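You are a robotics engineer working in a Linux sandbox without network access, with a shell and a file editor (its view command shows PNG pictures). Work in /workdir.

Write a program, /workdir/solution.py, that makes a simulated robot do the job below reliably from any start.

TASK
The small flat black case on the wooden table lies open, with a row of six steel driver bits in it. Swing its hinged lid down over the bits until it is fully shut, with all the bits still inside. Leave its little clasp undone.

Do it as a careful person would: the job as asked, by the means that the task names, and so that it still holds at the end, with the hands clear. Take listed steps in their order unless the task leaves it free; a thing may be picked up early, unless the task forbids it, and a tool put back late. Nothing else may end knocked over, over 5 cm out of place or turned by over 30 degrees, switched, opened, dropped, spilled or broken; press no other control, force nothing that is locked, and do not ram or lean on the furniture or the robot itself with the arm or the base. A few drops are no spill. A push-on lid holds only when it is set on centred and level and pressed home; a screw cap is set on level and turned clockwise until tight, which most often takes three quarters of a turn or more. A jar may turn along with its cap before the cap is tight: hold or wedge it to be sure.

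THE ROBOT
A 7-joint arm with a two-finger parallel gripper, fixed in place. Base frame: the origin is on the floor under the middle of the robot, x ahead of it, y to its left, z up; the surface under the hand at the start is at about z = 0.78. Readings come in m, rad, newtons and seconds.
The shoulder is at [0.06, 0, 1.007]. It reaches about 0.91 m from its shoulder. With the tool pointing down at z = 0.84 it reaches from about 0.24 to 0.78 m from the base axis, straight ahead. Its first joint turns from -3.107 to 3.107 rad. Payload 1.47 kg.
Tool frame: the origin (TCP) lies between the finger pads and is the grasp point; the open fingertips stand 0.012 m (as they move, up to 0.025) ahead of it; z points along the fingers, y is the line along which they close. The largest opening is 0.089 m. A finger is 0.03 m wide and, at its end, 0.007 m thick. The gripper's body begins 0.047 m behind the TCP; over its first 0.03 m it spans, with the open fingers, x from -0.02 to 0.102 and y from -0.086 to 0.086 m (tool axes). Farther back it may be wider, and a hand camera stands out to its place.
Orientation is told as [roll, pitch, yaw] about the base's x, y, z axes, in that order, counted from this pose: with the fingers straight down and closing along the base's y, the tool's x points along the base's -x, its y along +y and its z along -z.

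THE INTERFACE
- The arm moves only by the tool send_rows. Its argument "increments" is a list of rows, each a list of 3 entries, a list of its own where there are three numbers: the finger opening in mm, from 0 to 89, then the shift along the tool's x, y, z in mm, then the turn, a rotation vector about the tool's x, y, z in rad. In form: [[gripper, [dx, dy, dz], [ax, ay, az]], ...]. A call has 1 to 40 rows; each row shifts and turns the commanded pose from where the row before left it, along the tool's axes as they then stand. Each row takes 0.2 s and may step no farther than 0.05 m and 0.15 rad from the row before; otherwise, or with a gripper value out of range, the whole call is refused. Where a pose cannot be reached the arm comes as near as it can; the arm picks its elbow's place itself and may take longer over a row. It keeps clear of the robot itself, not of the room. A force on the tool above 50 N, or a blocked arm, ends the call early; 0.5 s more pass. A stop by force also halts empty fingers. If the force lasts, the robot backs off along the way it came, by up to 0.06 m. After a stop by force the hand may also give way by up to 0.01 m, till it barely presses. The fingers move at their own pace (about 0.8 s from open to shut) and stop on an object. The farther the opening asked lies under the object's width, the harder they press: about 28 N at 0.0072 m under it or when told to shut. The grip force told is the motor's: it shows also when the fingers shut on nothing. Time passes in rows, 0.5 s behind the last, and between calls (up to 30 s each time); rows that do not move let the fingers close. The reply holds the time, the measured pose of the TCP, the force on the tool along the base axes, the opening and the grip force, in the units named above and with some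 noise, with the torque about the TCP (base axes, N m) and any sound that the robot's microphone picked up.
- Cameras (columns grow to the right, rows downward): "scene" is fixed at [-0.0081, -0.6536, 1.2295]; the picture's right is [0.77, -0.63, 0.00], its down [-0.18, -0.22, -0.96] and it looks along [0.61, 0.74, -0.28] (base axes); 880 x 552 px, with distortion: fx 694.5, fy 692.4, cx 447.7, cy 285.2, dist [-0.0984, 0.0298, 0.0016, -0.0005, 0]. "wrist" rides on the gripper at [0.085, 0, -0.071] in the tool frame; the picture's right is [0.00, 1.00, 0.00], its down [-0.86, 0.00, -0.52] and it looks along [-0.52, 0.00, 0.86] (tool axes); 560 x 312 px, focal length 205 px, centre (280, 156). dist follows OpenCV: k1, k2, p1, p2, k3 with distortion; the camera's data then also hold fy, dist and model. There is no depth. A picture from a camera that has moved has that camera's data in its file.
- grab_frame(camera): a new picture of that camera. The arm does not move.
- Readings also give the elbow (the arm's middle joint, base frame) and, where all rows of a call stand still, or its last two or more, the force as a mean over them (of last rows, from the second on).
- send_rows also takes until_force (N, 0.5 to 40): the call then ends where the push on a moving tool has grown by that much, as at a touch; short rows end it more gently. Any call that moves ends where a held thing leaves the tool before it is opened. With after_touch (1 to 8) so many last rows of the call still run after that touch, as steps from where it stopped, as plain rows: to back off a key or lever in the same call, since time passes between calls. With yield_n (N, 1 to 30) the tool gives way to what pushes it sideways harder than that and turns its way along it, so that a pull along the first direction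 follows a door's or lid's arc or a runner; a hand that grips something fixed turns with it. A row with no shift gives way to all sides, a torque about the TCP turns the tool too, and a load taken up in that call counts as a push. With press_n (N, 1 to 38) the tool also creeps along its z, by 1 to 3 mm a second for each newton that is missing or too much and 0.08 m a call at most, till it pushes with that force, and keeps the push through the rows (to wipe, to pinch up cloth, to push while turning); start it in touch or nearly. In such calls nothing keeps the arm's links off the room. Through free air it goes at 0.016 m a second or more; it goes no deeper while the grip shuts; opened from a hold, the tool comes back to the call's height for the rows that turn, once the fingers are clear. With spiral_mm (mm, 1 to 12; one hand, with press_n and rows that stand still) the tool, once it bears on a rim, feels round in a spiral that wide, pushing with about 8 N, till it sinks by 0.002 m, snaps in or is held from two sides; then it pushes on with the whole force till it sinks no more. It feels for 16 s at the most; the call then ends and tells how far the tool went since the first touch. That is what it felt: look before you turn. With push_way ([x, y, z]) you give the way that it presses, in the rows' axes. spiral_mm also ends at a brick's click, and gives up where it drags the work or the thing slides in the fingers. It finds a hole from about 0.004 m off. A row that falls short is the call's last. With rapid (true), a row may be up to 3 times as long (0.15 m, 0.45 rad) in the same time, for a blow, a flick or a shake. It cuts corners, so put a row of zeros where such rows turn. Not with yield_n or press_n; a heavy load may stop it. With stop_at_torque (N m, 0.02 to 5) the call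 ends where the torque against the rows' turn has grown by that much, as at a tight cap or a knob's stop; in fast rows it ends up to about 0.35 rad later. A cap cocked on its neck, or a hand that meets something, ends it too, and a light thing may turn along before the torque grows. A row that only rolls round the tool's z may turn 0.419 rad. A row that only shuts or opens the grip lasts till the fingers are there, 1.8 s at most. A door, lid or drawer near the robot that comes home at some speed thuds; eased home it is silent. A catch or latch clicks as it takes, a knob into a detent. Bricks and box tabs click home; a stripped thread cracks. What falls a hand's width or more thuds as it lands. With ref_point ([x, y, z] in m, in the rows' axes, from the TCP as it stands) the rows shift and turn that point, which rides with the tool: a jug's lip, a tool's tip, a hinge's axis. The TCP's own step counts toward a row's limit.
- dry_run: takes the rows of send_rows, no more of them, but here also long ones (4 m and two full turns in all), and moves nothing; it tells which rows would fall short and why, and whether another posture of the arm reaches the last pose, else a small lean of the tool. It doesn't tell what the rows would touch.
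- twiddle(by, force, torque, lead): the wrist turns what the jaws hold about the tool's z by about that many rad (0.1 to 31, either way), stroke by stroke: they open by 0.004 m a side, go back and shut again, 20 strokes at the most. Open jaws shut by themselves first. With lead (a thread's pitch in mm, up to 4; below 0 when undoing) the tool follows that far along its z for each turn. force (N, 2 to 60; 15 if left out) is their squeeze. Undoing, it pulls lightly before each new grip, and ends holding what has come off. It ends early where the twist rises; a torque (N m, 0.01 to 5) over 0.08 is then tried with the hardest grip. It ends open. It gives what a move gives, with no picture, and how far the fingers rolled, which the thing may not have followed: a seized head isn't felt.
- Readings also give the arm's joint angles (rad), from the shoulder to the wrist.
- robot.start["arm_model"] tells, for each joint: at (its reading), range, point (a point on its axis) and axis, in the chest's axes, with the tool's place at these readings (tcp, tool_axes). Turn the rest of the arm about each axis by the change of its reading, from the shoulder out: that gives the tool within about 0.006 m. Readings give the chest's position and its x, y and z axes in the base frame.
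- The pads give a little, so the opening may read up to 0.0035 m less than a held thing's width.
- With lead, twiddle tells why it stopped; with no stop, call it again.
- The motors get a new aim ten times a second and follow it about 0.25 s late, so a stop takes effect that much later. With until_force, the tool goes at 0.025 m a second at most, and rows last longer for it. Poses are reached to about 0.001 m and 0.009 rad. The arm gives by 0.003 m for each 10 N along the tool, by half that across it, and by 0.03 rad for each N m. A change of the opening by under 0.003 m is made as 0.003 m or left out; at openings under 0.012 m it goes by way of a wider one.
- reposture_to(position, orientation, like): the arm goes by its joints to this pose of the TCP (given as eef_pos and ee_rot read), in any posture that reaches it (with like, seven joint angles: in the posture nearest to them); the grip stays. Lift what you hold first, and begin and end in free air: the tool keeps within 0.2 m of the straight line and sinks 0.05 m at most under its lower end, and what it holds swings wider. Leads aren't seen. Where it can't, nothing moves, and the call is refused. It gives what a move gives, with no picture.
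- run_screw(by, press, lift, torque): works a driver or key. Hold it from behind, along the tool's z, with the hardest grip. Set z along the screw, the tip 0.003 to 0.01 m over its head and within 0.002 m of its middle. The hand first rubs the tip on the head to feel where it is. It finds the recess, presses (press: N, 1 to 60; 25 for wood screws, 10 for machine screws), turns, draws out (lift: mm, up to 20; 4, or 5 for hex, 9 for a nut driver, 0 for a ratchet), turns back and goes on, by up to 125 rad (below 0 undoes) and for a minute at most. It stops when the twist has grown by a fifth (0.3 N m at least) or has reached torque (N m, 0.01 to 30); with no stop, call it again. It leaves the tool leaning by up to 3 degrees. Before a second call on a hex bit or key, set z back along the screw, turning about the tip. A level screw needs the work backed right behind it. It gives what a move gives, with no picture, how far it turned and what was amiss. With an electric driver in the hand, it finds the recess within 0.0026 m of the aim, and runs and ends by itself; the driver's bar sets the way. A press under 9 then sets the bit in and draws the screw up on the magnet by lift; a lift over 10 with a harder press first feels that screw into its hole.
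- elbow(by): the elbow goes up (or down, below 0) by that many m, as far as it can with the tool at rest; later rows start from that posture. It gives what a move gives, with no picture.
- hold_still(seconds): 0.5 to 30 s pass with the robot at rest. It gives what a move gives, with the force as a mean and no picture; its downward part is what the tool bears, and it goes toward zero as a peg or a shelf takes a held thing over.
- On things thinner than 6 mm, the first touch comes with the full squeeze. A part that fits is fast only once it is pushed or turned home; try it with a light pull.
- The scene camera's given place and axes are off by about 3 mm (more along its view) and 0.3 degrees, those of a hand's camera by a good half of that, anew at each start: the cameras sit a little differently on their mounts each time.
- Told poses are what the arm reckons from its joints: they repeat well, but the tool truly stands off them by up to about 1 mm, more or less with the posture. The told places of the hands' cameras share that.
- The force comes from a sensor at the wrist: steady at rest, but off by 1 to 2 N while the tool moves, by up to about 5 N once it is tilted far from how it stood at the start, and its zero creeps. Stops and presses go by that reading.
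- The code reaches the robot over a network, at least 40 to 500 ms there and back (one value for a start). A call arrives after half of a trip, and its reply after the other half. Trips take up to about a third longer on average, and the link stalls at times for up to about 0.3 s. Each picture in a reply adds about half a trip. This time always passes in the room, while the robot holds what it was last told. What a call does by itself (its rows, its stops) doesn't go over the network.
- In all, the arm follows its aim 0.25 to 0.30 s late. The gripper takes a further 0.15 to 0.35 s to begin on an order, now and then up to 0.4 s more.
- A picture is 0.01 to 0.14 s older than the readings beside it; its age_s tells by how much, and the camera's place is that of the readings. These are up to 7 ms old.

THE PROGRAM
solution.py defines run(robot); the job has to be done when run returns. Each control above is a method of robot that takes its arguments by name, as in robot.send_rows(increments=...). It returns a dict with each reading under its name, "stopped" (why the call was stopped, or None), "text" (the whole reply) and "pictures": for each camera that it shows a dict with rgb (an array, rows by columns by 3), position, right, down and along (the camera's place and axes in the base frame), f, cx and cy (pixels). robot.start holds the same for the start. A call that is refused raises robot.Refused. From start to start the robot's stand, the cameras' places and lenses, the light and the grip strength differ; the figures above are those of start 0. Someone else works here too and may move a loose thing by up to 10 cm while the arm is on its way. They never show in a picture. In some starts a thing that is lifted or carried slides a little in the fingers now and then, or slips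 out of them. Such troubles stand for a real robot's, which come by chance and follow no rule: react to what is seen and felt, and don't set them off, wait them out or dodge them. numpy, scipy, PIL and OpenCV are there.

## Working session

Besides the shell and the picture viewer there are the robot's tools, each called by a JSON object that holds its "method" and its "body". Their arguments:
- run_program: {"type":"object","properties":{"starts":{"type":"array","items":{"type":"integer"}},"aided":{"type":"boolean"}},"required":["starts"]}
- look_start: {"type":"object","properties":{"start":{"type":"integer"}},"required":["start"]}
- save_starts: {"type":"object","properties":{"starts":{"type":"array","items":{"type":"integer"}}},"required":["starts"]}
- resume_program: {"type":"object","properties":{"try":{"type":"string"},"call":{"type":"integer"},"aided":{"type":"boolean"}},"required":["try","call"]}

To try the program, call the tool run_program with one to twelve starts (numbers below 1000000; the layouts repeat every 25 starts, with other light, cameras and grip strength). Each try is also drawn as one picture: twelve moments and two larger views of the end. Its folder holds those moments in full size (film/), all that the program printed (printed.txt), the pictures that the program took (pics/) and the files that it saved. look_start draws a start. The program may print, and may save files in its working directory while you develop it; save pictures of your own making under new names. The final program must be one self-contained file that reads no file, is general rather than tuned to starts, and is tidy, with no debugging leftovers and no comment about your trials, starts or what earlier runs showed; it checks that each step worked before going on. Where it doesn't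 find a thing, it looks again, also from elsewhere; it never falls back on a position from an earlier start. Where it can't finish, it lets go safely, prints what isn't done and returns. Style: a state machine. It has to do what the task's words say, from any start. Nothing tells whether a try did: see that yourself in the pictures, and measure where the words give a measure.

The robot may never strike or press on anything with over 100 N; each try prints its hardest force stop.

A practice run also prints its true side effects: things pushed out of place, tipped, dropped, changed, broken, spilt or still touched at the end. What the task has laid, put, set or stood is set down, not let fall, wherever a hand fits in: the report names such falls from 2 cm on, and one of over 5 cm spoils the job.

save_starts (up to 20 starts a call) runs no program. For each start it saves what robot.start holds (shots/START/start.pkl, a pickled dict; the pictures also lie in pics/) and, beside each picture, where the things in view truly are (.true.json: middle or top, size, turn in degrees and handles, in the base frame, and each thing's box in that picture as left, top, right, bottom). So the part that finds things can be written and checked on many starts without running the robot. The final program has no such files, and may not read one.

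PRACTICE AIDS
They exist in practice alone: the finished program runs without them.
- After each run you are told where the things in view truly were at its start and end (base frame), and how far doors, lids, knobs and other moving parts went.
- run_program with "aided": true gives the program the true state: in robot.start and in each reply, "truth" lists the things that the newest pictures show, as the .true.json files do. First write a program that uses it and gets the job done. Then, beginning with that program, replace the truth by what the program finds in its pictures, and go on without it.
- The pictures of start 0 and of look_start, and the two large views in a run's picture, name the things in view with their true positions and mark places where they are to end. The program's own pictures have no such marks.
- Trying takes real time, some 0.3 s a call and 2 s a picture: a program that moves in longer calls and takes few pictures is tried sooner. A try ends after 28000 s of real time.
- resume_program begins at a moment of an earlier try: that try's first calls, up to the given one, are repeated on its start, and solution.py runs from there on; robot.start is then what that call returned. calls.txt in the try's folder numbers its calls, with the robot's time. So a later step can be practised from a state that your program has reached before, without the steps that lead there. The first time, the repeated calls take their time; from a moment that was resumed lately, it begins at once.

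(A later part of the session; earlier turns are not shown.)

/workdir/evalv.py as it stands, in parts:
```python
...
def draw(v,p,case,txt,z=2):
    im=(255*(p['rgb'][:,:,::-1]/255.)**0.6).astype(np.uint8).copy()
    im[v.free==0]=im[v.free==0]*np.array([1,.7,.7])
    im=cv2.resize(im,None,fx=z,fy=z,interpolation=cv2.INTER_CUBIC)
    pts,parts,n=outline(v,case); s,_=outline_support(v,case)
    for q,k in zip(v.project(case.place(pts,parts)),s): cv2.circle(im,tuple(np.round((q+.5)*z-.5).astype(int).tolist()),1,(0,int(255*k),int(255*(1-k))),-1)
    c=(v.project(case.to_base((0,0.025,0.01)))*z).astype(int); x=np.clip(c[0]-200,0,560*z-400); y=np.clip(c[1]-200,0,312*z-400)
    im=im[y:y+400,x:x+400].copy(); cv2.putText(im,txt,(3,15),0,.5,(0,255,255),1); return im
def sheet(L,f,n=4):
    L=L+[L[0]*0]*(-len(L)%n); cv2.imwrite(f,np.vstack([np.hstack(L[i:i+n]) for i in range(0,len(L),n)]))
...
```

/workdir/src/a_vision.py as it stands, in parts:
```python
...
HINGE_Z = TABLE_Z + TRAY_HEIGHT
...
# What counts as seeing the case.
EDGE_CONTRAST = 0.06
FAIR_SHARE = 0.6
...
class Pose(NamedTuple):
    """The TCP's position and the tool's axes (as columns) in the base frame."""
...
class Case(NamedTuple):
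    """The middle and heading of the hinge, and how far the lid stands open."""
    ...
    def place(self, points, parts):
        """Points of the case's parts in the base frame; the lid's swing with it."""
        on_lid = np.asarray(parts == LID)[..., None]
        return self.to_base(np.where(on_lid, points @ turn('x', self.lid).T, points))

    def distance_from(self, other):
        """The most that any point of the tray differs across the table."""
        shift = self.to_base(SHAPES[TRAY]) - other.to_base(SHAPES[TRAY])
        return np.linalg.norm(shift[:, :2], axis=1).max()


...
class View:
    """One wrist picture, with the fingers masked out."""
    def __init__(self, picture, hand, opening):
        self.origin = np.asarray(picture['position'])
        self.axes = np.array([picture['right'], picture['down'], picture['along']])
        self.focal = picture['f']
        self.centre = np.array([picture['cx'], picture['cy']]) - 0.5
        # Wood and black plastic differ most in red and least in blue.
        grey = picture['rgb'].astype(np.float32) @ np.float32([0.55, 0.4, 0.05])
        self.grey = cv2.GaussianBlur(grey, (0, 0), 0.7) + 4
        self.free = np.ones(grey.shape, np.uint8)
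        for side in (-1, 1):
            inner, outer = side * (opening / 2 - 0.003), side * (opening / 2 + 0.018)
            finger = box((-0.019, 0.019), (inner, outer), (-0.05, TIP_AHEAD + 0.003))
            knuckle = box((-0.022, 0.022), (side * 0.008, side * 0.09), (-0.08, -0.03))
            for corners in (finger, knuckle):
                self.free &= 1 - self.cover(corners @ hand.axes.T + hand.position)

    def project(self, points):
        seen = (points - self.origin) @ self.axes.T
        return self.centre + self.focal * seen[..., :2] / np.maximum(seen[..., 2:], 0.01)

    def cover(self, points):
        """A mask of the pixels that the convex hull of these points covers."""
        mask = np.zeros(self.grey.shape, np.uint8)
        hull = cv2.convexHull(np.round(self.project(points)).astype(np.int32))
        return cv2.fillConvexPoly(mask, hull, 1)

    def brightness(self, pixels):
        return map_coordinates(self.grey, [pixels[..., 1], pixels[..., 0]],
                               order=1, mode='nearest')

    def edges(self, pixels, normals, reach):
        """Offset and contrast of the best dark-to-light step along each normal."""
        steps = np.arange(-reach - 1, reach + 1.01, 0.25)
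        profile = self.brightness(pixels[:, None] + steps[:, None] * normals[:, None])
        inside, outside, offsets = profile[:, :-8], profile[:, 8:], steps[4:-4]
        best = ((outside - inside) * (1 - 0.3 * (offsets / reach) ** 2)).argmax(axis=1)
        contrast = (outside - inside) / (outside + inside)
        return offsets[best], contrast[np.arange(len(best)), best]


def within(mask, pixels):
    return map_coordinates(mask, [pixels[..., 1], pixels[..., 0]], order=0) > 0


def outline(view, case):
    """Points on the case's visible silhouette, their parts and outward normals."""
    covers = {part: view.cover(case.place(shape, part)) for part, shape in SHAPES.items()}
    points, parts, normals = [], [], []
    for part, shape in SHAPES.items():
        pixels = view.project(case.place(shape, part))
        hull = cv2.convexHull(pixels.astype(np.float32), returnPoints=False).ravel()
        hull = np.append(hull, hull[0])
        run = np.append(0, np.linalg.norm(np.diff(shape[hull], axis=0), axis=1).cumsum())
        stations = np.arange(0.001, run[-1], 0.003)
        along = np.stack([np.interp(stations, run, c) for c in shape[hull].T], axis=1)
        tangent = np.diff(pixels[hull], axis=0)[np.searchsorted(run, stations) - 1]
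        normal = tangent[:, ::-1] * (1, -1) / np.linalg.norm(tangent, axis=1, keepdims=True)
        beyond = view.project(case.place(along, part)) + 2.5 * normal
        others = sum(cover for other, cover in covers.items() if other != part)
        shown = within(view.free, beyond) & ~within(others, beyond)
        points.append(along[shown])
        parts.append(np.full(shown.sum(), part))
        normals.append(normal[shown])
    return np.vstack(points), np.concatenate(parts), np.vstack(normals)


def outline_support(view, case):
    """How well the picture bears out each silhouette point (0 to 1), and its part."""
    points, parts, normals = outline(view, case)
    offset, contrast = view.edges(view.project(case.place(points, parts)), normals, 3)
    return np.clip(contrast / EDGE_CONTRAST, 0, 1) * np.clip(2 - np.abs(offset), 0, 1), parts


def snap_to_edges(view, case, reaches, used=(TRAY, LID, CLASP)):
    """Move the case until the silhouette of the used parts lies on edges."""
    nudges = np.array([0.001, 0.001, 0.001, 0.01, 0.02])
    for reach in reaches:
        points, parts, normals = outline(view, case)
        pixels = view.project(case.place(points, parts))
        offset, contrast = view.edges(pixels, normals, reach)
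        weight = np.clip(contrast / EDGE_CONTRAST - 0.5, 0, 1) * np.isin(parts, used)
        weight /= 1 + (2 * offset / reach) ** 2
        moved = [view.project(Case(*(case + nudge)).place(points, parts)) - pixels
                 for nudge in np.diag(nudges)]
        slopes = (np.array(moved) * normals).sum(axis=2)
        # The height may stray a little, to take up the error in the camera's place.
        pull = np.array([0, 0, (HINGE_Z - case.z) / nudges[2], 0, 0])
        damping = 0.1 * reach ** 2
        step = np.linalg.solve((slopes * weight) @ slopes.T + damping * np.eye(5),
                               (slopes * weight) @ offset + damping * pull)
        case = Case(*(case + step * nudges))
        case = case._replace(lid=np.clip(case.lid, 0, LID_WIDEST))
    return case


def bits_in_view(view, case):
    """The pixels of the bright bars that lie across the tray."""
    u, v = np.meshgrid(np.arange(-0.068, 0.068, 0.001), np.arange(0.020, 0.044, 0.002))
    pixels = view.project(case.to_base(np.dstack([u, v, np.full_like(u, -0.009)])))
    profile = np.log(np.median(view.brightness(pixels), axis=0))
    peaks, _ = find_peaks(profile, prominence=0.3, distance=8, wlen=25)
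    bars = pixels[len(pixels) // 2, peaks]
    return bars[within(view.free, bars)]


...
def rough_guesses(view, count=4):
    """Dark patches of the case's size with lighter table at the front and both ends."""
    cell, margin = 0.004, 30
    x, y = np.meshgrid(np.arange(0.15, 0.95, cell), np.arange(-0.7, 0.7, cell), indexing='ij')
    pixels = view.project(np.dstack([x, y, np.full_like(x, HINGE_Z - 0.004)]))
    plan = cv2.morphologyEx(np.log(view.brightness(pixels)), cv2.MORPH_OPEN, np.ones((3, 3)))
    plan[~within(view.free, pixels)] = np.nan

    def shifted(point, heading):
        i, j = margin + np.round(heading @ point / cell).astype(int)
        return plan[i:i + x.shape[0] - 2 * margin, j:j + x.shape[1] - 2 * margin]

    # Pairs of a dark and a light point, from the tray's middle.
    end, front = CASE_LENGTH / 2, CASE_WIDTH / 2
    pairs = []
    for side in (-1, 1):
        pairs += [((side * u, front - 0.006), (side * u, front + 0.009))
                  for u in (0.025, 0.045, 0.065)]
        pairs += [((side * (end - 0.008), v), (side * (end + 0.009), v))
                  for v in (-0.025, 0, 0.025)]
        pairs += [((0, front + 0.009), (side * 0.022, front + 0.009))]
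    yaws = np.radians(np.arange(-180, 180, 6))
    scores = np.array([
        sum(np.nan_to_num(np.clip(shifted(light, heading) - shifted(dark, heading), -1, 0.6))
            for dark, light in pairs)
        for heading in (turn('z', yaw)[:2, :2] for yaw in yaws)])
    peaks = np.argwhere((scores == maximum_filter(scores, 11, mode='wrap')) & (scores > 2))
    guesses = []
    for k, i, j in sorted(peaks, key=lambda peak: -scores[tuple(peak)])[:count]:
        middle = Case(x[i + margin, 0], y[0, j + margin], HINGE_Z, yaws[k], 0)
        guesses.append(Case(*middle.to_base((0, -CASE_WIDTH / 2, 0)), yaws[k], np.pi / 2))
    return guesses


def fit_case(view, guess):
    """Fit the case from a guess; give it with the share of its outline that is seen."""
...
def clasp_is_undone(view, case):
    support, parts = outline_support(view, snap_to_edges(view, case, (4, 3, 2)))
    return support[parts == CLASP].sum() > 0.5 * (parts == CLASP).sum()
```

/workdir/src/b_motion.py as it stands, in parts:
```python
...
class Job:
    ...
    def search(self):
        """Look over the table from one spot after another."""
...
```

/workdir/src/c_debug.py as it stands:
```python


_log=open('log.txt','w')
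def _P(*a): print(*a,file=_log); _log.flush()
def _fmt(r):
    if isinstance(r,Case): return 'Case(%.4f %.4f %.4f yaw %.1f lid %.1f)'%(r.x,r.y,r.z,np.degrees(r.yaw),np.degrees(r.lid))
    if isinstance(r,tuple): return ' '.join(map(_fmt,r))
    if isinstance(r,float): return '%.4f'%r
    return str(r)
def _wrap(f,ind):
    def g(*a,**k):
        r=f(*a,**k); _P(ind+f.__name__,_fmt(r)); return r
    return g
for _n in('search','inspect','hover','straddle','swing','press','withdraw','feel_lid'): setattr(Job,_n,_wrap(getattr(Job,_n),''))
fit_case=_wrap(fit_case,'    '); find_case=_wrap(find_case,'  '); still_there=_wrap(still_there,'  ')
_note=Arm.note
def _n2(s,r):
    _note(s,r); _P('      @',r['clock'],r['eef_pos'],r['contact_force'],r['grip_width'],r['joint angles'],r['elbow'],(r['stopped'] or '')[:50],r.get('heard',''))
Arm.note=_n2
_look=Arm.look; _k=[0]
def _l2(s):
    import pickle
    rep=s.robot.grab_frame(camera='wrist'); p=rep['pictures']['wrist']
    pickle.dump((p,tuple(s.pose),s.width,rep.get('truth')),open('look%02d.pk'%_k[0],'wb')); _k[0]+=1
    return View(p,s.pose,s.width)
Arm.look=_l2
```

{"method": "run_program", "body": {"starts": [0,2]}}

```text
start 0: the program ran to its end; ended at 57 s after 28 calls; force stops 0; side effects: none; picture: runs/008_start0/film.png
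truly, at the start (base frame, m): bit case lid middle [0.573, -0.046, 0.836], turned to 100.0 degrees (shut 0.0, open 100.0)
truly, at the end (base frame, m): bit case lid middle [0.573, 0.005, 0.803], turned to -0.0 degrees (shut 0.0, open 100.0); chair-end toolbox latch middle [0.695, -0.045, 0.873], turned to 165.0 degrees (shut 0.0, open 165.0); ribbed bit case middle [0.573, 0.007, 0.789], turned 91.0 degrees; bit case clasp middle [0.572, 0.054, 0.786], turned to 85.0 degrees (shut 0.0, open 85.0); drill box middle [0.722, 0.028, 0.846], turned 117.0 degrees; 8 mm chrome socket middle [0.711, 0.071, 0.807], turned 92.0 degrees; cloth tape roll middle [0.728, -0.003, 0.809], turned 90.0 degrees; 9 mm chrome socket middle [0.711, 0.092, 0.807], turned 92.0 degrees; 10 mm chrome socket middle [0.71, 0.113, 0.807], turned 92.0 degrees; cable clip bag middle [0.797, -0.01, 0.841], turned 179.0 degrees; rivet box middle [0.763, 0.079, 0.797], turned 85.0 degrees; screw box middle [0.803, -0.004, 0.802], turned -180.0 degrees; rubber mallet middle [0.907, 0.087, 0.828], turned 173.0 degrees; 19 mm impact socket middle [0.825, 0.047, 0.797], turned -175.0 degrees; medium adjustable wrench jaw middle [0.728, -0.241, 0.794], slid to 0.0208 (shut 0.0, open 0.035); combination pliers arm middle [0.889, 0.052, 0.811], turned to 0.0 degrees (shut 0.0, open 38.0)
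truly, parts that move: bit case lid turns from 0 (shut) to 100 (open) degrees: 100 at the start, -0 to 100 on the way, -0 at the end; bit case clasp turns from 0 (shut) to 85 (open) degrees: 85 at the start, 85 to 85 on the way, 85 at the end; chair-end toolbox latch turns from 0 (shut) to 165 (open) degrees: 165 at the start, 165 to 165 on the way, 165 at the end; medium adjustable wrench jaw slides from 0 (shut) to 35 (open) mm: 20.8 at the start, 20.8 to 20.8 on the way, 20.8 at the end; combination pliers arm turns from 0 (shut) to 38 (open) degrees: 0 at the start, 0 to 0 on the way, 0 at the end
The lid is shut and the hand is clear.

start 2: the program ran to its end; ended at 45 s after 26 calls; force stops 0; side effects: none; picture: runs/008_start2/film.png
truly, at the start (base frame, m): bit case lid middle [0.573, 0.004, 0.836], turned to 100.0 degrees (shut 0.0, open 100.0); rag middle [0.621, 0.443, 0.793], its own corners [[0.597, 0.382, 0.781], [0.498, 0.485, 0.794], [0.596, 0.465, 0.805], [0.755, 0.374, 0.781]], 27% lying open; bit case clasp middle [0.571, 0.104, 0.786], turned to 85.0 degrees (shut 0.0, open 85.0); star driver bit middle [0.517, 0.055, 0.787], turned 96.0 degrees; 12 mm chrome socket middle [0.709, 0.205, 0.807], turned 92.0 degrees; cross driver bit middle [0.539, 0.054, 0.787], turned 92.0 degrees; 11 mm chrome socket middle [0.709, 0.184, 0.807], turned 92.0 degrees; flat driver bit middle [0.561, 0.052, 0.787], turned 87.0 degrees
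truly, at the end (base frame, m): bit case lid middle [0.573, 0.054, 0.803], turned to -0.0 degrees (shut 0.0, open 100.0); chair-end toolbox latch middle [0.695, 0.004, 0.873], turned to 165.0 degrees (shut 0.0, open 165.0); ribbed bit case middle [0.573, 0.056, 0.789], turned 92.0 degrees; bit case clasp middle [0.572, 0.103, 0.786], turned to 85.0 degrees (shut 0.0, open 85.0); drill box middle [0.722, 0.078, 0.846], turned 117.0 degrees; 8 mm chrome socket middle [0.711, 0.121, 0.807], turned 92.0 degrees; cloth tape roll middle [0.728, 0.047, 0.809], turned 90.0 degrees; 9 mm chrome socket middle [0.711, 0.142, 0.807], turned 92.0 degrees; 10 mm chrome socket middle [0.71, 0.163, 0.807], turned 92.0 degrees; 11 mm chrome socket middle [0.709, 0.184, 0.807], turned 92.0 degrees; 12 mm chrome socket middle [0.709, 0.205, 0.807], turned 92.0 degrees; cable clip bag middle [0.797, 0.04, 0.841], turned 179.0 degrees; rivet box middle [0.763, 0.129, 0.797], turned 85.0 degrees; screw box middle [0.803, 0.046, 0.802], turned -180.0 degrees; rubber mallet middle [0.907, 0.136, 0.828], turned 173.0 degrees; 19 mm impact socket middle [0.825, 0.097, 0.797], turned -175.0 degrees
truly, parts that move: bit case lid turns from 0 (shut) to 100 (open) degrees: 100 at the start, -0 to 100 on the way, -0 at the end; bit case clasp turns from 0 (shut) to 85 (open) degrees: 85 at the start, 85 to 85 on the way, 85 at the end; chair-end toolbox latch turns from 0 (shut) to 165 (open) degrees: 165 at the start, 165 to 165 on the way, 165 at the end
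The lid is shut and the hand is clear.
```

```bash
cd /workdir; grep -v fit_case runs/008_start0/log.txt | cut -c1-200; grep -v "fit_case\|@" runs/008_start2/log.txt | tr '\n' ';'
```

```text
      @ 0.0 [0.3925, -0.3625, 1.0511] [0.0, 0.0, 0.0] 0.089 [-1.297, 0.047, 0.48, 1.751, -0.023, 1.349, 2.328] [0.1, -0.051, 1.297]  
      @ 4.0 [0.4192, 0.0995, 1.0494] [-0.1, -0.2, -0.1] 0.089 [-0.747, -0.565, 0.792, 2.145, 0.391, 1.426, 1.941] [-0.0068, 0.113, 1.274]  
      @ 8.9 [0.4194, 0.0992, 1.0494] [-0.1, -0.1, -0.1] 0.089 [0.232, -0.361, 0.03, 2.164, 0.014, 1.337, -2.889] [0.0061, -0.0111, 1.3]  
      @ 10.0 [0.4199, 0.1001, 1.0496] [-0.2, 0.0, 0.1] 0.089 [0.232, -0.353, 0.033, 2.155, 0.009, 1.346, -2.88] [0.0088, -0.01, 1.3001]  
  find_case Case(0.5737 -0.0351 0.7980 yaw 1.4 lid 98.7)
search State.INSPECT
      @ 14.2 [0.553, 0.0135, 0.9679] [-0.1, 0.0, -0.1] 0.089 [1.894, -0.873, -1.442, 1.883, -0.871, 1.464, -2.524] [0.179, -0.1921, 1.1999]  
  find_case Case(0.5737 -0.0363 0.7980 yaw 1.4 lid 93.3)
inspect State.HOVER
      @ 16.9 [0.5528, 0.0138, 0.9681] [0.2, 0.1, -0.2] 0.0294 [1.892, -0.873, -1.442, 1.885, -0.871, 1.464, -2.522] [0.179, -0.1921, 1.2012]  
      @ 18.5 [0.5287, -0.0459, 0.9252] [0.1, 0.2, -0.1] 0.0294 [1.696, -0.934, -1.442, 2.037, -0.946, 1.393, -2.581] [0.1411, -0.2229, 1.1871]  
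  still_there True
hover State.STRADDLE
      @ 21.3 [0.5286, -0.0469, 0.8852] [-0.3, 0.1, 0.2] 0.0294 [1.716, -0.977, -1.517, 2.084, -1.021, 1.33, -2.56] [0.147, -0.2311, 1.1728]  
  still_there True
straddle State.SWING
      @ 27.5 [0.5262, 0.0528, 0.8337] [-0.9, -0.1, -0.2] 0.0294 [2.466, -0.791, -1.894, 1.997, -1.215, 1.58, -2.082] [0.2629, -0.0989, 1.201]  thud
swing State.WITHDRAW
      @ 29.8 [0.5264, 0.0752, 0.9385] [-0.8, 0.0, -0.2] 0.0294 [2.44, -0.668, -1.73, 1.873, -1.066, 1.735, -2.197] [0.237, -0.082, 1.2319]  
      @ 31.9 [0.5265, 0.0752, 0.9386] [-0.9, 0.1, -0.2] 0.089 [2.44, -0.668, -1.73, 1.871, -1.066, 1.735, -2.197] [0.237, -0.082, 1.2319]  
withdraw State.INSPECT
      @ 34.1 [0.5524, 0.0126, 0.967] [0.0, 0.3, 0.1] 0.089 [1.897, -0.915, -1.424, 1.88, -0.902, 1.492, -2.499] [0.182, -0.1989, 1.1919]  
  find_case Case(0.5737 -0.0352 0.7980 yaw 1.6 lid 0.0)
inspect State.PRESS
      @ 37.0 [0.5524, 0.0128, 0.9669] [0.1, 0.1, 0.1] 0.0 [1.899, -0.915, -1.424, 1.88, -0.902, 1.492, -2.499] [0.182, -0.1989, 1.1919]  
      @ 38.9 [0.5417, 0.0261, 0.8819] [0.1, 0.2, 0.0] 0.0 [1.911, -0.972, -1.553, 2.042, -1.016, 1.321, -2.423] [0.1901, -0.2099, 1.1731]  
      @ 41.5 [0.5419, 0.0263, 0.8433] [0.1, 0.0, 0.4] 0.0 [1.937, -1.002, -1.639, 2.075, -1.084, 1.253, -2.398] [0.1981, -0.2141, 1.1619]  
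      @ 44.0 [0.5427, 0.0263, 0.8321] [-0.4, 0.3, 1.0] 0.0 [1.955, -1.009, -1.667, 2.077, -1.105, 1.239, -2.396] [0.2019, -0.2131, 1.1589] stopped in row 10: the force on the tool changed b 
feel_lid 0.0096
      @ 45.7 [0.5416, -0.0164, 0.8823] [0.1, 0.2, -0.2] 0.0 [1.824, -0.972, -1.552, 2.044, -1.021, 1.326, -2.505] [0.1711, -0.2211, 1.173]  
      @ 48.2 [0.5433, -0.0153, 0.842] [0.0, 0.3, 0.0] 0.0 [1.859, -1.004, -1.642, 2.07, -1.089, 1.257, -2.478] [0.1811, -0.224, 1.1609]  
      @ 50.5 [0.5439, -0.0155, 0.832] [-0.3, 0.0, 0.8] 0.0 [1.862, -1.016, -1.665, 2.079, -1.11, 1.234, -2.473] [0.1821, -0.2261, 1.1568] stopped in row 8: the force on the tool changed by 
feel_lid 0.0095
press State.WITHDRAW
      @ 52.8 [0.5435, -0.0166, 0.9382] [-0.1, 0.2, -0.2] 0.0 [1.801, -0.918, -1.454, 1.97, -0.925, 1.414, -2.55] [0.1629, -0.2108, 1.1901]  
      @ 54.9 [0.5436, -0.0166, 0.938] [0.0, 0.2, -0.3] 0.089 [1.801, -0.918, -1.454, 1.97, -0.925, 1.414, -2.548] [0.1629, -0.2108, 1.1901]  
withdraw State.INSPECT
      @ 56.2 [0.5524, 0.0144, 0.9671] [0.0, 0.2, 0.1] 0.089 [1.902, -0.874, -1.449, 1.876, -0.866, 1.471, -2.525] [0.1809, -0.192, 1.2]  
  find_case Case(0.5745 -0.0352 0.7980 yaw 1.6 lid 0.0)
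inspect State.DONE
  find_case Case(0.5731 0.0134 0.7980 yaw 1.1 lid 100.3);search State.INSPECT;  find_case Case(0.5718 0.0137 0.7980 yaw 1.3 lid 93.7);inspect State.HOVER;  still_there True;hover State.STRADDLE;  still_there True;straddle State.SWING;swing State.WITHDRAW;withdraw State.INSPECT;  find_case Case(0.5719 0.0139 0.7980 yaw 1.4 lid 0.0);inspect State.PRESS;feel_lid 0.0096;feel_lid 0.0094;press State.WITHDRAW;withdraw State.INSPECT;  find_case Case(0.5731 0.0135 0.7980 yaw 1.4 lid 0.0);inspect State.DONE;
```

View /workdir/runs/008_start0/film.png

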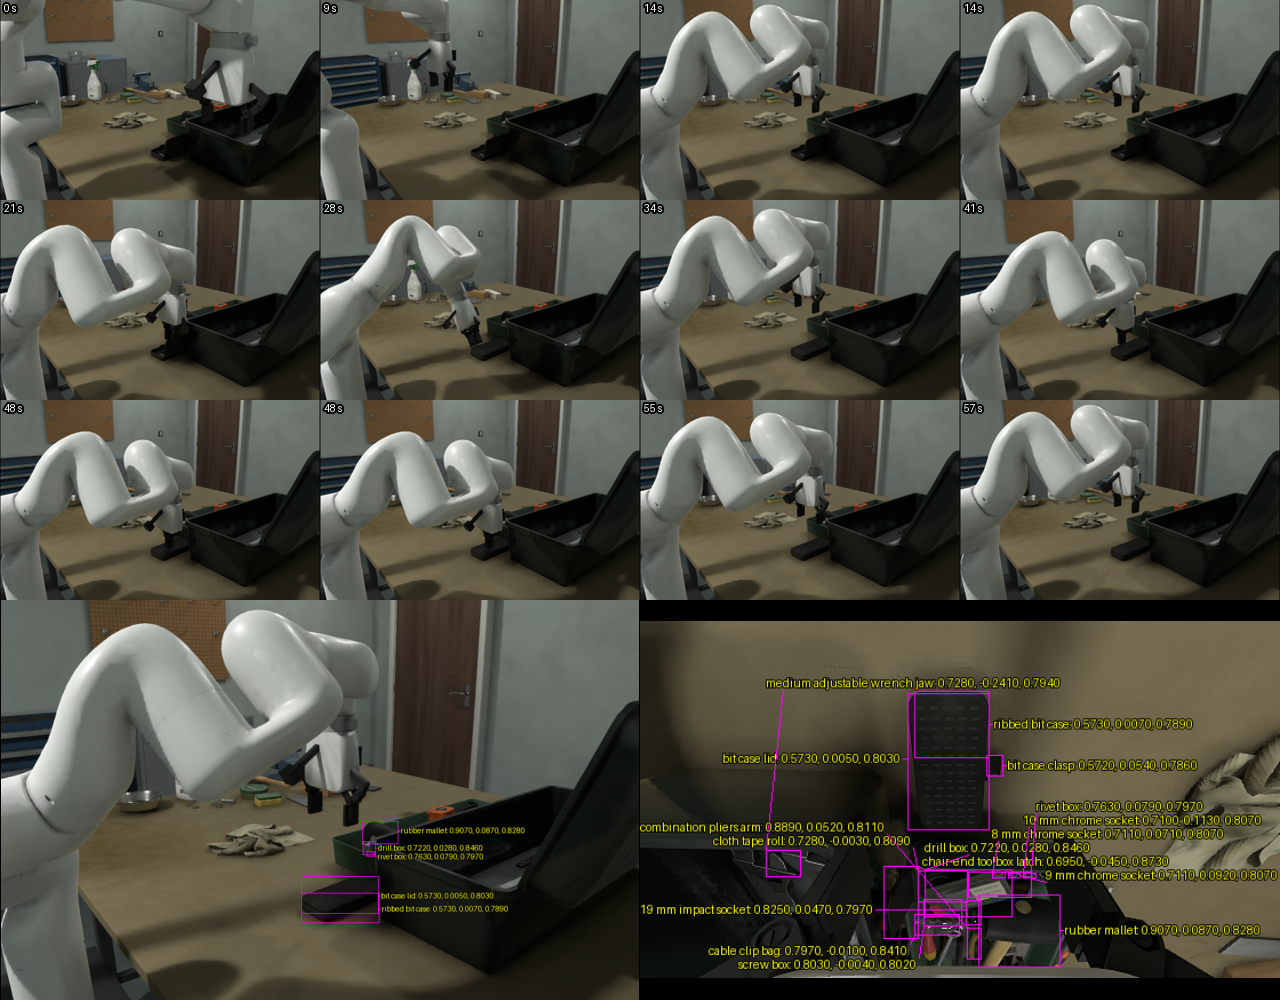

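```bash
cd /workdir; cat > show.py <<'E'
from evalv import *
def load(f):
    p,pose,w,tr=pickle.load(open(f,'rb')); return p,View(p,Pose(*pose),w)
if __name__=='__main__':
    L=[]
    for f in sys.argv[1:]:
        p,v=load(f); fits=[fit_case(v,g) for g in rough_guesses(v)]; c,s=max(fits,key=lambda x:x[1])
        L.append(draw(v,p,c,f[5:]+' %.0f %.2f'%(np.degrees(c.lid),s)))
    sheet(L,'pics/a.png')
E
python3 show.py runs/008_start0/look0[1-4].pk runs/008_start2/look0[1-4].pk
```

```text
(no output)
```

View /workdir/pics/a.png

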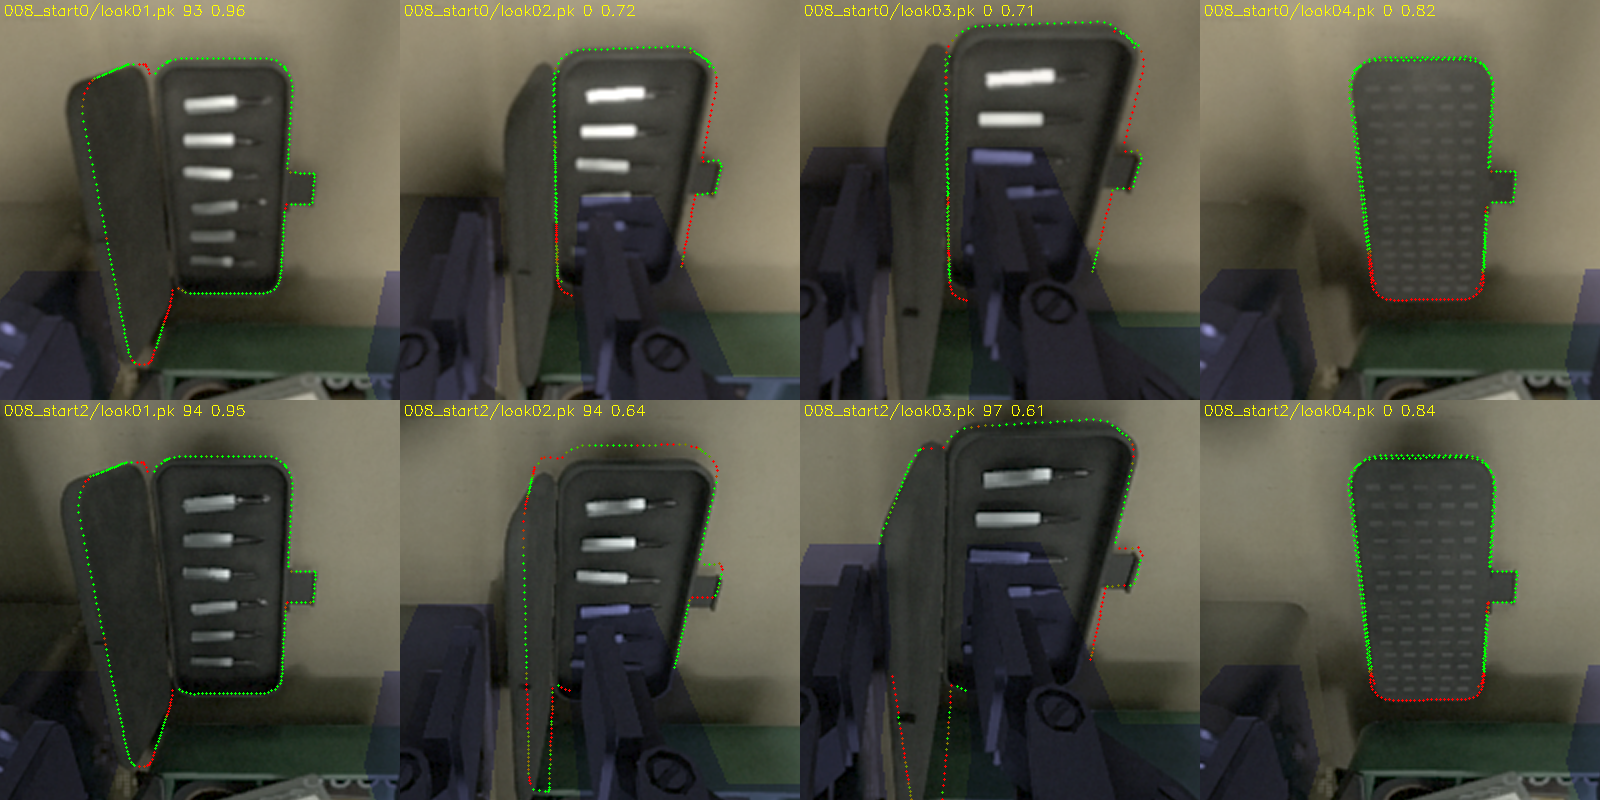

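```bash
cd /workdir; cat > chroma.py <<'E'
from show import *
L=[]
ps=[load(f)[0] for f in ['runs/008_start0/look01.pk','runs/008_start2/look01.pk','runs/008_start2/look04.pk']]+[pickle.load(open(f'shots/{s}/start.pkl','rb'))['pictures']['wrist'] for s in (1,)]
for p in ps:
    f=cv2.GaussianBlur(p['rgb'].astype(np.float32),(0,0),0.8)+8
    c=np.log(f[...,0]*.6+f[...,1]*.4)-np.log(f[...,2])
    L.append(cv2.resize(np.clip(80+c*350,0,255).astype(np.uint8)[50:250,150:350],None,fx=2,fy=2))
cv2.imwrite('pics/a.png',np.hstack(L))
for s in range(25):
    im=pickle.load(open(f'shots/{s}/start.pkl','rb'))['pictures']['wrist']['rgb'].astype(np.float32)[20:100,380:500]
    print(s,im.mean((0,1)).round(),(im-cv2.GaussianBlur(im,(0,0),2)).std().round(1),end=' | ')
E
python3 chroma.py
```

```text
0 [91. 83. 59.] 0.8 | 1 [136. 123.  90.] 2.3 | 2 [81. 74. 51.] 0.7 | 3 [100.  94.  68.] 1.4 | 4 [103.  88.  63.] 1.7 | 5 [112. 100.  76.] 1.0 | 6 [71. 64. 47.] 1.3 | 7 [105.  96.  68.] 1.1 | 8 [107.  99.  77.] 0.7 | 9 [94. 87. 65.] 1.4 | 10 [106.  94.  68.] 1.4 | 11 [95. 85. 62.] 1.4 | 12 [132. 119.  88.] 2.3 | 13 [81. 84. 62.] 2.1 | 14 [82. 77. 58.] 1.0 | 15 [100.  89.  59.] 0.9 | 16 [92. 83. 57.] 1.7 | 17 [72. 74. 63.] 1.6 | 18 [103.  98.  74.] 1.6 | 19 [104. 101.  78.] 2.3 | 20 [100.  87.  60.] 1.2 | 21 [93. 85. 57.] 1.0 | 22 [101.  86.  57.] 1.4 | 23 [107.  95.  70.] 2.0 | 24 [129. 118.  84.] 1.9 | 
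```

View /workdir/pics/a.png

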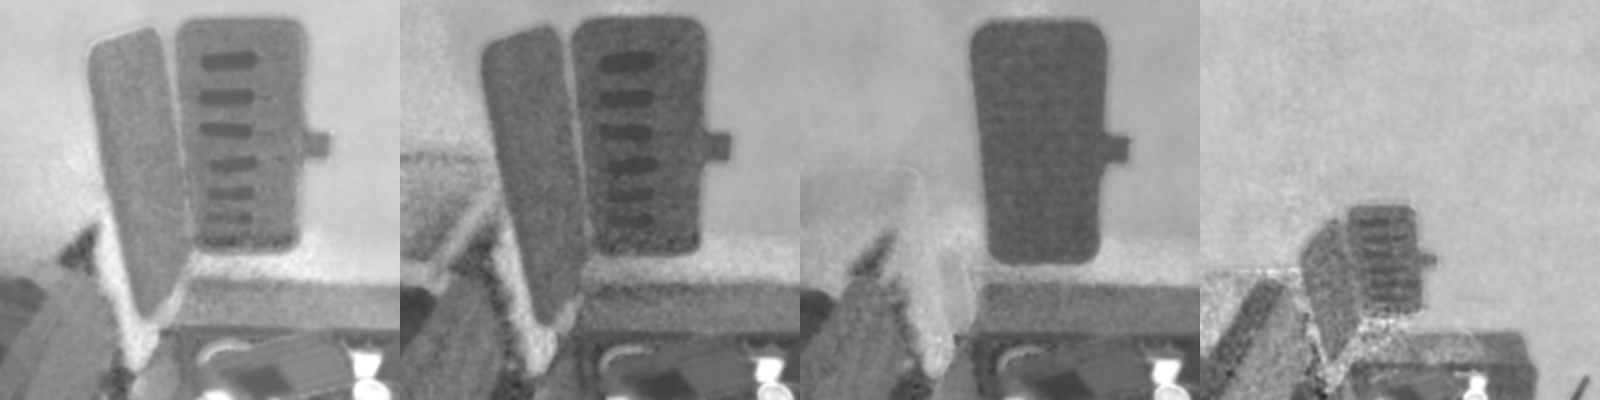

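```bash
cd /workdir; python3 - <<'E'
s=open('src/a_vision.py').read()
def rep(a,b):
    global s
    assert s.count(a)==1,(a,s.count(a)); s=s.replace(a,b)
rep("""        # Wood and black plastic differ most in red and least in blue.
        grey = picture['rgb'].astype(np.float32) @ np.float32([0.55, 0.4, 0.05])
        self.grey = cv2.GaussianBlur(grey, (0, 0), 0.7) + 4
        self.free = np.ones(grey.shape, np.uint8)
""","""        rgb = cv2.GaussianBlur(picture['rgb'].astype(np.float32), (0, 0), 0.9) + 8
        self.light = np.log(0.6 * rgb[..., 0] + 0.4 * rgb[..., 1])
        # Wood is browner than black plastic even in shadow, and mostly lighter too.
        self.wood = self.light - np.log(rgb[..., 2]) + 0.15 * self.light
        self.free = np.ones(self.light.shape, np.uint8)
""")
rep("np.zeros(self.grey.shape","np.zeros(self.light.shape")
i=s.index("    def brightness"); j=s.index("def outline(")
s=s[:i]+'''    def edges(self, pixels, normals, reach):
        """Offset and strength (0 to 1) of the best plastic-to-wood step along each normal."""
        steps = np.arange(-reach - 1.5, reach + 1.51, 0.25)
        profile = sample(self.wood, pixels[:, None] + steps[:, None] * normals[:, None])
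        rise, offsets = profile[:, 12:] - profile[:, :-12], steps[6:-6]
        best = (rise * (1 - 0.2 * (offsets / reach) ** 2)).argmax(axis=1)
        return offsets[best], np.interp(rise[np.arange(len(best)), best], EDGE_RISE, (0, 1))


def sample(image, pixels):
    return map_coordinates(image, [pixels[..., 1], pixels[..., 0]], order=1, mode='nearest')


def within(mask, pixels):
    return map_coordinates(mask, [pixels[..., 1], pixels[..., 0]], order=0) > 0


'''+s[j:]
rep("EDGE_CONTRAST = 0.06","EDGE_RISE = (0.05, 0.13)")
rep("""    offset, contrast = view.edges(view.project(case.place(points, parts)), normals, 3)
    return np.clip(contrast / EDGE_CONTRAST, 0, 1) * np.clip(2 - np.abs(offset), 0, 1), parts""",
"""    offset, strength = view.edges(view.project(case.place(points, parts)), normals, 3)
    return strength * np.clip(2.5 - np.abs(offset), 0, 1), parts""")
rep("""        offset, contrast = view.edges(pixels, normals, reach)
        weight = np.clip(contrast / EDGE_CONTRAST - 0.5, 0, 1) * np.isin(parts, used)
        weight /= 1 + (2 * offset / reach) ** 2
""","""        offset, strength = view.edges(pixels, normals, reach)
        weight = strength * np.isin(parts, used) / (1 + (2 * offset / reach) ** 2)
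""")
rep("np.log(np.median(view.brightness(pixels), axis=0))","np.median(sample(view.light, pixels), axis=0)")
rep("prominence=0.3","prominence=0.2")
rep("cv2.morphologyEx(np.log(view.brightness(pixels)), cv2.MORPH_OPEN, np.ones((3, 3)))","sample(view.wood, pixels)")
rep('"""Dark patches of the case\'s size with lighter table at the front and both ends."""','"""Patches of the case\'s size with wood at the front and at both ends."""')
rep("# Pairs of a dark and a light point, from the tray's middle.","# Pairs of a point on the case and one beside it, from the tray's middle.")
rep("""np.clip(shifted(light, heading) - shifted(dark, heading), -1, 0.6))
            for dark, light in pairs)""","""np.clip(shifted(beside, heading) - shifted(on, heading), -0.3, 0.3))
            for on, beside in pairs)""")
rep("(scores > 2)","(scores > 1)")
rep("(side * (end + 0.009), v)","(side * (end + 0.012), v)")
open('src/a_vision.py','w').write(s)
E
cat > evl.py <<'E'
from show import *
import re
# all saved looks, with optional degradation; truth from layout
rng=np.random.default_rng(0)
deg=int(sys.argv[1])
rows={}
for f in sorted(sum([glob.glob(g) for g in sys.argv[2:]],[])):
    p,pose,w,tr=pickle.load(open(f,'rb')); k=int(f[-5:-3])
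    m=re.search(r'find_case Case\((\S+) (\S+)',open(f[:f.rindex('/')]+'/log.txt').read()); y=min((-0.034,0.016,0.066),key=lambda a:abs(a-float(m[2])))
    T=Case(0.573,y,HINGE_Z,0.03,np.radians(100 if k<4 else 0))
    for r in range(max(1,deg)):
        q=dict(p)
        if deg:
            im=cv2.GaussianBlur(p['rgb'].astype(np.float32),(0,0),rng.uniform(.3,.9))*rng.uniform(.55,1.3)*rng.uniform(.88,1.12,3)
            g=im.mean(2,keepdims=True); im=g+(im-g)*rng.uniform(.75,1.1)
            q['rgb']=np.clip(im+rng.normal(0,rng.uniform(1,4),im.shape),0,255).astype(np.uint8)
        v=View(q,Pose(*pose),w); c,s=fit_case(v,T)
        fits=[fit_case(v,g) for g in rough_guesses(v)] if k not in(2,3) else []
        good=max([s2 for c2,s2 in fits if c2.distance_from(T)<.012],default=0); bad=max([s2 for c2,s2 in fits if c2.distance_from(T)>=.012],default=0)
        rows.setdefault(k,[]).append([*(1000*(np.array(c[:3])-T[:3])),np.degrees(c.yaw),np.degrees(c.lid),s,good,bad,len(bits_in_view(v,c)),clasp_is_undone(v,c._replace(z=HINGE_Z))])
np.set_printoptions(precision=2,suppress=True,linewidth=150)
print('dx dy dz yaw lid share good bad bits clasp')
for k,r in rows.items():
    r=np.array(r); print(k,len(r),'min',r.min(0)); print('     max',r.max(0))
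E
python3 evl.py 0 'runs/008*/*.pk'; python3 evl.py 5 'runs/008*/*.pk'; python3 evalv.py 007 | cut -c1-100 | grep "^shot\|^007"
```

```text
dx dy dz yaw lid share good bad bits clasp
0 2 min [ 2.88 -3.83 -5.34  0.78 96.08  0.95  0.95  0.34  6.    1.  ]
     max [ 4.7  -3.61 -2.69  1.67 99.57  0.98  0.98  0.39  6.    1.  ]
1 2 min [ 0.41 -3.   -5.75  1.67 99.35  0.98  0.98  0.25  6.    1.  ]
     max [ 2.97 -2.89 -1.27  1.7  99.58  0.99  0.99  0.43  6.    1.  ]
2 2 min [ 0.48 -2.39 -5.01  1.65 98.29  0.99  0.    0.    3.    1.  ]
     max [ 2.33 -2.28 -2.02  1.68 98.58  0.99  0.    0.    3.    1.  ]
3 2 min [-0.19 -2.02 -5.64  1.02 98.51  0.97  0.    0.    2.    1.  ]
     max [ 1.95 -1.96 -1.64  1.19 98.86  0.99  0.    0.    2.    1.  ]
4 2 min [-0.35 -2.07 -4.67  1.39  1.13  0.91  0.91  0.65  0.    1.  ]
     max [ 1.84 -1.11 -0.75  1.4   1.77  0.93  0.93  0.67  0.    1.  ]
5 2 min [ 0.77 -2.48 -4.68  1.29  0.    0.9   0.9   0.64  0.    1.  ]
     max [ 2.65 -1.05 -0.59  1.38  2.03  0.96  0.95  0.67  3.    1.  ]
dx dy dz yaw lid share good bad bits clasp
0 10 min [-0.51 -4.48 -3.9   0.58 47.49  0.78  0.76  0.46  6.    1.  ]
     max [ 4.87 -2.46  0.25  2.91 99.95  0.95  0.95  0.8   6.    1.  ]
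1 10 min [ 0.37 -3.29 -5.2   1.58 97.53  0.7   0.72  0.33  6.    1.  ]
     max [ 3.36 -2.71 -0.49  2.34 99.65  0.97  0.97  0.73  6.    1.  ]
2 10 min [ 0.26 -4.13 -3.63  1.53 96.23  0.83  0.    0.    3.    1.  ]
     max [ 2.3  -2.12 -0.83  2.11 98.72  0.99  0.    0.    3.    1.  ]
3 10 min [-0.48 -4.57 -5.67  1.01 89.51  0.83  0.    0.    2.    1.  ]
     max [ 2.49 -1.7  -1.01  2.39 99.16  0.98  0.    0.    2.    1.  ]
4 10 min [-0.46 -2.41 -5.36  0.85  0.    0.75  0.75  0.57  0.    1.  ]
     max [ 2.13 -1.03 -0.6   1.74  5.58  0.92  0.93  0.65  0.    1.  ]
5 10 min [ 0.2  -2.65 -4.88  0.85  0.    0.75  0.74  0.53  0.    1.  ]
     max [ 3.07 -0.26 -0.2   1.96  1.96  0.92  0.92  0.65  4.    1.  ]
007_start0/s0.pkl [ 3.4 -3.7 -6. ] yaw 0.5 lid 97/100 bits 6 [0.92, 0.13, 0.33, 0.37] 0.2 0.2
007_start14/s0.pkl [ 2.1 -1.3 -4.5] yaw 1.4 lid 99/100 bits 6 [0.99, 0.43, 0.31, 0.38] 0.2 0.2
007_start16/s0.pkl [ 1.5 -1.8 -3.8] yaw 1.4 lid 98/100 bits 6 [0.99, 0.39, 0.39, 0.32] 0.2 0.2
007_start2/s0.pkl [ 3.  -3.7 -3. ] yaw 1.3 lid 99/100 bits 6 [0.99, 0.65, 0.24, 0.26] 0.2 0.2
007_start3/s0.pkl [ 6.3 -1.  -4.4] yaw 1.7 lid 100/100 bits 6 [0.96, 0.35, 0.48, 0.43] 0.2 0.2
007_start6/s0.pkl [ 4.1 -2.9 -2.8] yaw 1.2 lid 101/100 bits 6 [0.97, 0.37, 0.45, 0.52] 0.2 0.2
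shot0 [ 4.1 -0.5 -4.3] yaw 2.3 lid 107/100 bits 1 [0.85, 0.41, 0.47, 0.35] 0.2 0.2
shot1 [ 5.4 -6.  -4.4] yaw 1.0 lid 101/100 bits 6 [0.97, 0.34, 0.38, 0.39] 0.2 0.2
shot2 [ 3.1 -7.8 -0.7] yaw 0.6 lid 98/100 bits 6 [0.31, 0.26, 0.99, 0.24] 0.1 0.2
shot3 [ 4.7 -1.1 -4. ] yaw 1.7 lid 98/100 bits 6 [0.99, 0.57, 0.33, 0.34] 0.2 0.2
shot4 [ 1.2 -3.6 -4.7] yaw 1.6 lid 99/100 bits 6 [0.99, 0.37, 0.41, 0.37] 0.2 0.2
shot5 [ 5.2 -3.3 -3. ] yaw 1.3 lid 97/100 bits 6 [0.95, 0.24, 0.62, 0.29] 0.2 0.2
shot6 [ 7.4 -1.2 -0.8] yaw 2.3 lid 83/100 bits 1 [0.97, 0.6, 0.42, 0.55] 0.2 0.2
shot7 [ 6.1 -0.9 -5.4] yaw 1.5 lid 97/100 bits 6 [0.96, 0.44, 0.37, 0.54] 0.2 0.2
shot8 [ 1.6 -4.7 -3.3] yaw 0.8 lid 94/100 bits 6 [0.94, 0.48, 0.41, 0.43] 0.2 0.2
shot9 [ 1.3 -0.8 -2.1] yaw 1.4 lid 103/100 bits 6 [1.0, 1.0, 0.47, 0.43] 0.2 0.2
shot10 [ 1.9 -0.5 -4.4] yaw 0.9 lid 99/100 bits 6 [0.99, 0.44, 0.33, 0.37] 0.2 0.2
shot11 [ 2.9 -1.4 -2.2] yaw 0.7 lid 79/100 bits 2 [0.98, 0.36, 0.54, 0.35] 0.2 0.2
shot12 [ 2.5 -1.9 -2.2] yaw 2.0 lid 97/100 bits 6 [0.98, 0.45, 0.69, 0.5] 0.2 0.2
shot13 [ 0.1  1.6 -1.3] yaw 1.5 lid 96/100 bits 6 [0.4, 0.43, 0.99, 0.29] 0.2 0.2
shot14 [ 7.3  9.  -2.7] yaw 8.7 lid 102/100 bits 0 [0.59, 0.42, 0.47, 0.23] 0.2 0.2
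shot15 [ 1.7 -3.2 -0.9] yaw 1.2 lid 96/100 bits 6 [0.29, 0.95, 0.22, 0.2] 0.1 0.2
shot16 [ 9.06e+01 -1.98e+02  1.00e-01] yaw 87.8 lid 35/100 bits 1 [0.53, 0.56, 0.42, 0.53] 0.1 0.2
shot17 [  87.  -204.3    1.9] yaw 95.2 lid 2/100 bits 0 [0.51, 0.68, 0.0, 0.32] 0.2 0.2
shot18 [ 3.8 -1.3 -3.4] yaw 1.6 lid 99/100 bits 6 [0.99, 0.6, 0.31, 0.28] 0.2 0.2
shot19 [ 2.1 -0.5 -0.5] yaw 1.8 lid 78/100 bits 4 [0.95, 0.95, 0.33, 0.62] 0.2 0.2
shot20 [ 2.7 -0.1 -1.6] yaw 2.1 lid 96/100 bits 5 [0.44, 0.43, 0.96, 0.4] 0.2 0.2
shot21 [131.6 100.2   0.5] yaw -49.8 lid 76/100 bits 0 [0.32, 0.37, 0.38, 0.41] 0.1 0.2
shot22 [ 3.4 -5.2 -0.7] yaw 0.4 lid 98/100 bits 6 [0.32, 0.3, 0.96, 0.38] 0.2 0.2
shot23 [ 2.6 -2.  -3.9] yaw 1.7 lid 97/100 bits 6 [0.94, 0.45, 0.38, 0.74] 0.2 0.2
shot24 [ 1.9 -5.4 -2.3] yaw 1.4 lid 99/100 bits 6 [0.98, 0.36, 0.42, 0.32] 0.2 0.2
```

```bash
cd /workdir; python3 - <<'E'
s=open('src/a_vision.py').read()
def rep(a,b):
    global s
    assert s.count(a)==1,(a,s.count(a)); s=s.replace(a,b)
i=s.index("        rgb = cv2.GaussianBlur"); j=s.index("        self.free = np.ones")
s=s[:i]+"""        red, green, blue = np.moveaxis(picture['rgb'].astype(np.float32) + 8, 2, 0)
        light = np.log(0.6 * red + 0.4 * green)
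        self.light = cv2.GaussianBlur(light, (0, 0), 0.7)
        # Wood is browner than black plastic even in shadow, and mostly lighter too.
        self.wood = cv2.GaussianBlur(light - np.log(blue) + 0.15 * light, (0, 0), 0.9)
"""+s[j:]
rep("""        profile = sample(self.wood, pixels[:, None] + steps[:, None] * normals[:, None])
""","""        across = pixels[:, None] + steps[:, None] * normals[:, None]
        along = normals[:, None, ::-1] * (1, -1)
        profile = np.mean([sample(self.wood, across + k * along) for k in (-1.5, 0, 1.5)], axis=0)
""")
rep("prominence=0.2","prominence=0.3")
open('src/a_vision.py','w').write(s)
E
python3 evl.py 0 'runs/008*/*.pk'; cat src/a_vision.py src/b_motion.py src/c_debug.py > solution.py
```

```text
dx dy dz yaw lid share good bad bits clasp
0 2 min [ 2.63 -3.53 -5.2   0.93 96.29  0.97  0.97  0.35  6.    1.  ]
     max [ 4.56 -3.38 -2.28  1.66 99.7   0.99  0.98  0.41  6.    1.  ]
1 2 min [ 0.24 -2.79 -5.17  1.65 99.36  0.99  0.99  0.    6.    1.  ]
     max [ 2.86 -2.69 -0.7   1.71 99.58  0.99  0.99  0.4   6.    1.  ]
2 2 min [ 0.28 -2.23 -4.9   1.59 98.5   0.99  0.    0.    3.    1.  ]
     max [ 2.14 -2.21 -1.48  1.75 98.71  0.99  0.    0.    3.    1.  ]
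3 2 min [-0.3  -2.01 -5.3   1.05 98.6   0.97  0.    0.    2.    1.  ]
     max [ 1.84 -1.95 -1.17  1.22 98.88  1.    0.    0.    2.    1.  ]
4 2 min [-0.58 -2.03 -4.24  1.38  0.6   0.92  0.92  0.66  0.    1.  ]
     max [ 1.75 -1.11 -0.11  1.4   1.19  0.94  0.94  0.67  0.    1.  ]
5 2 min [ 0.5  -2.42 -4.23  1.4   0.    0.92  0.92  0.64  0.    1.  ]
     max [ 2.62 -0.98  0.11  1.46  1.29  0.95  0.95  0.67  0.    1.  ]
```

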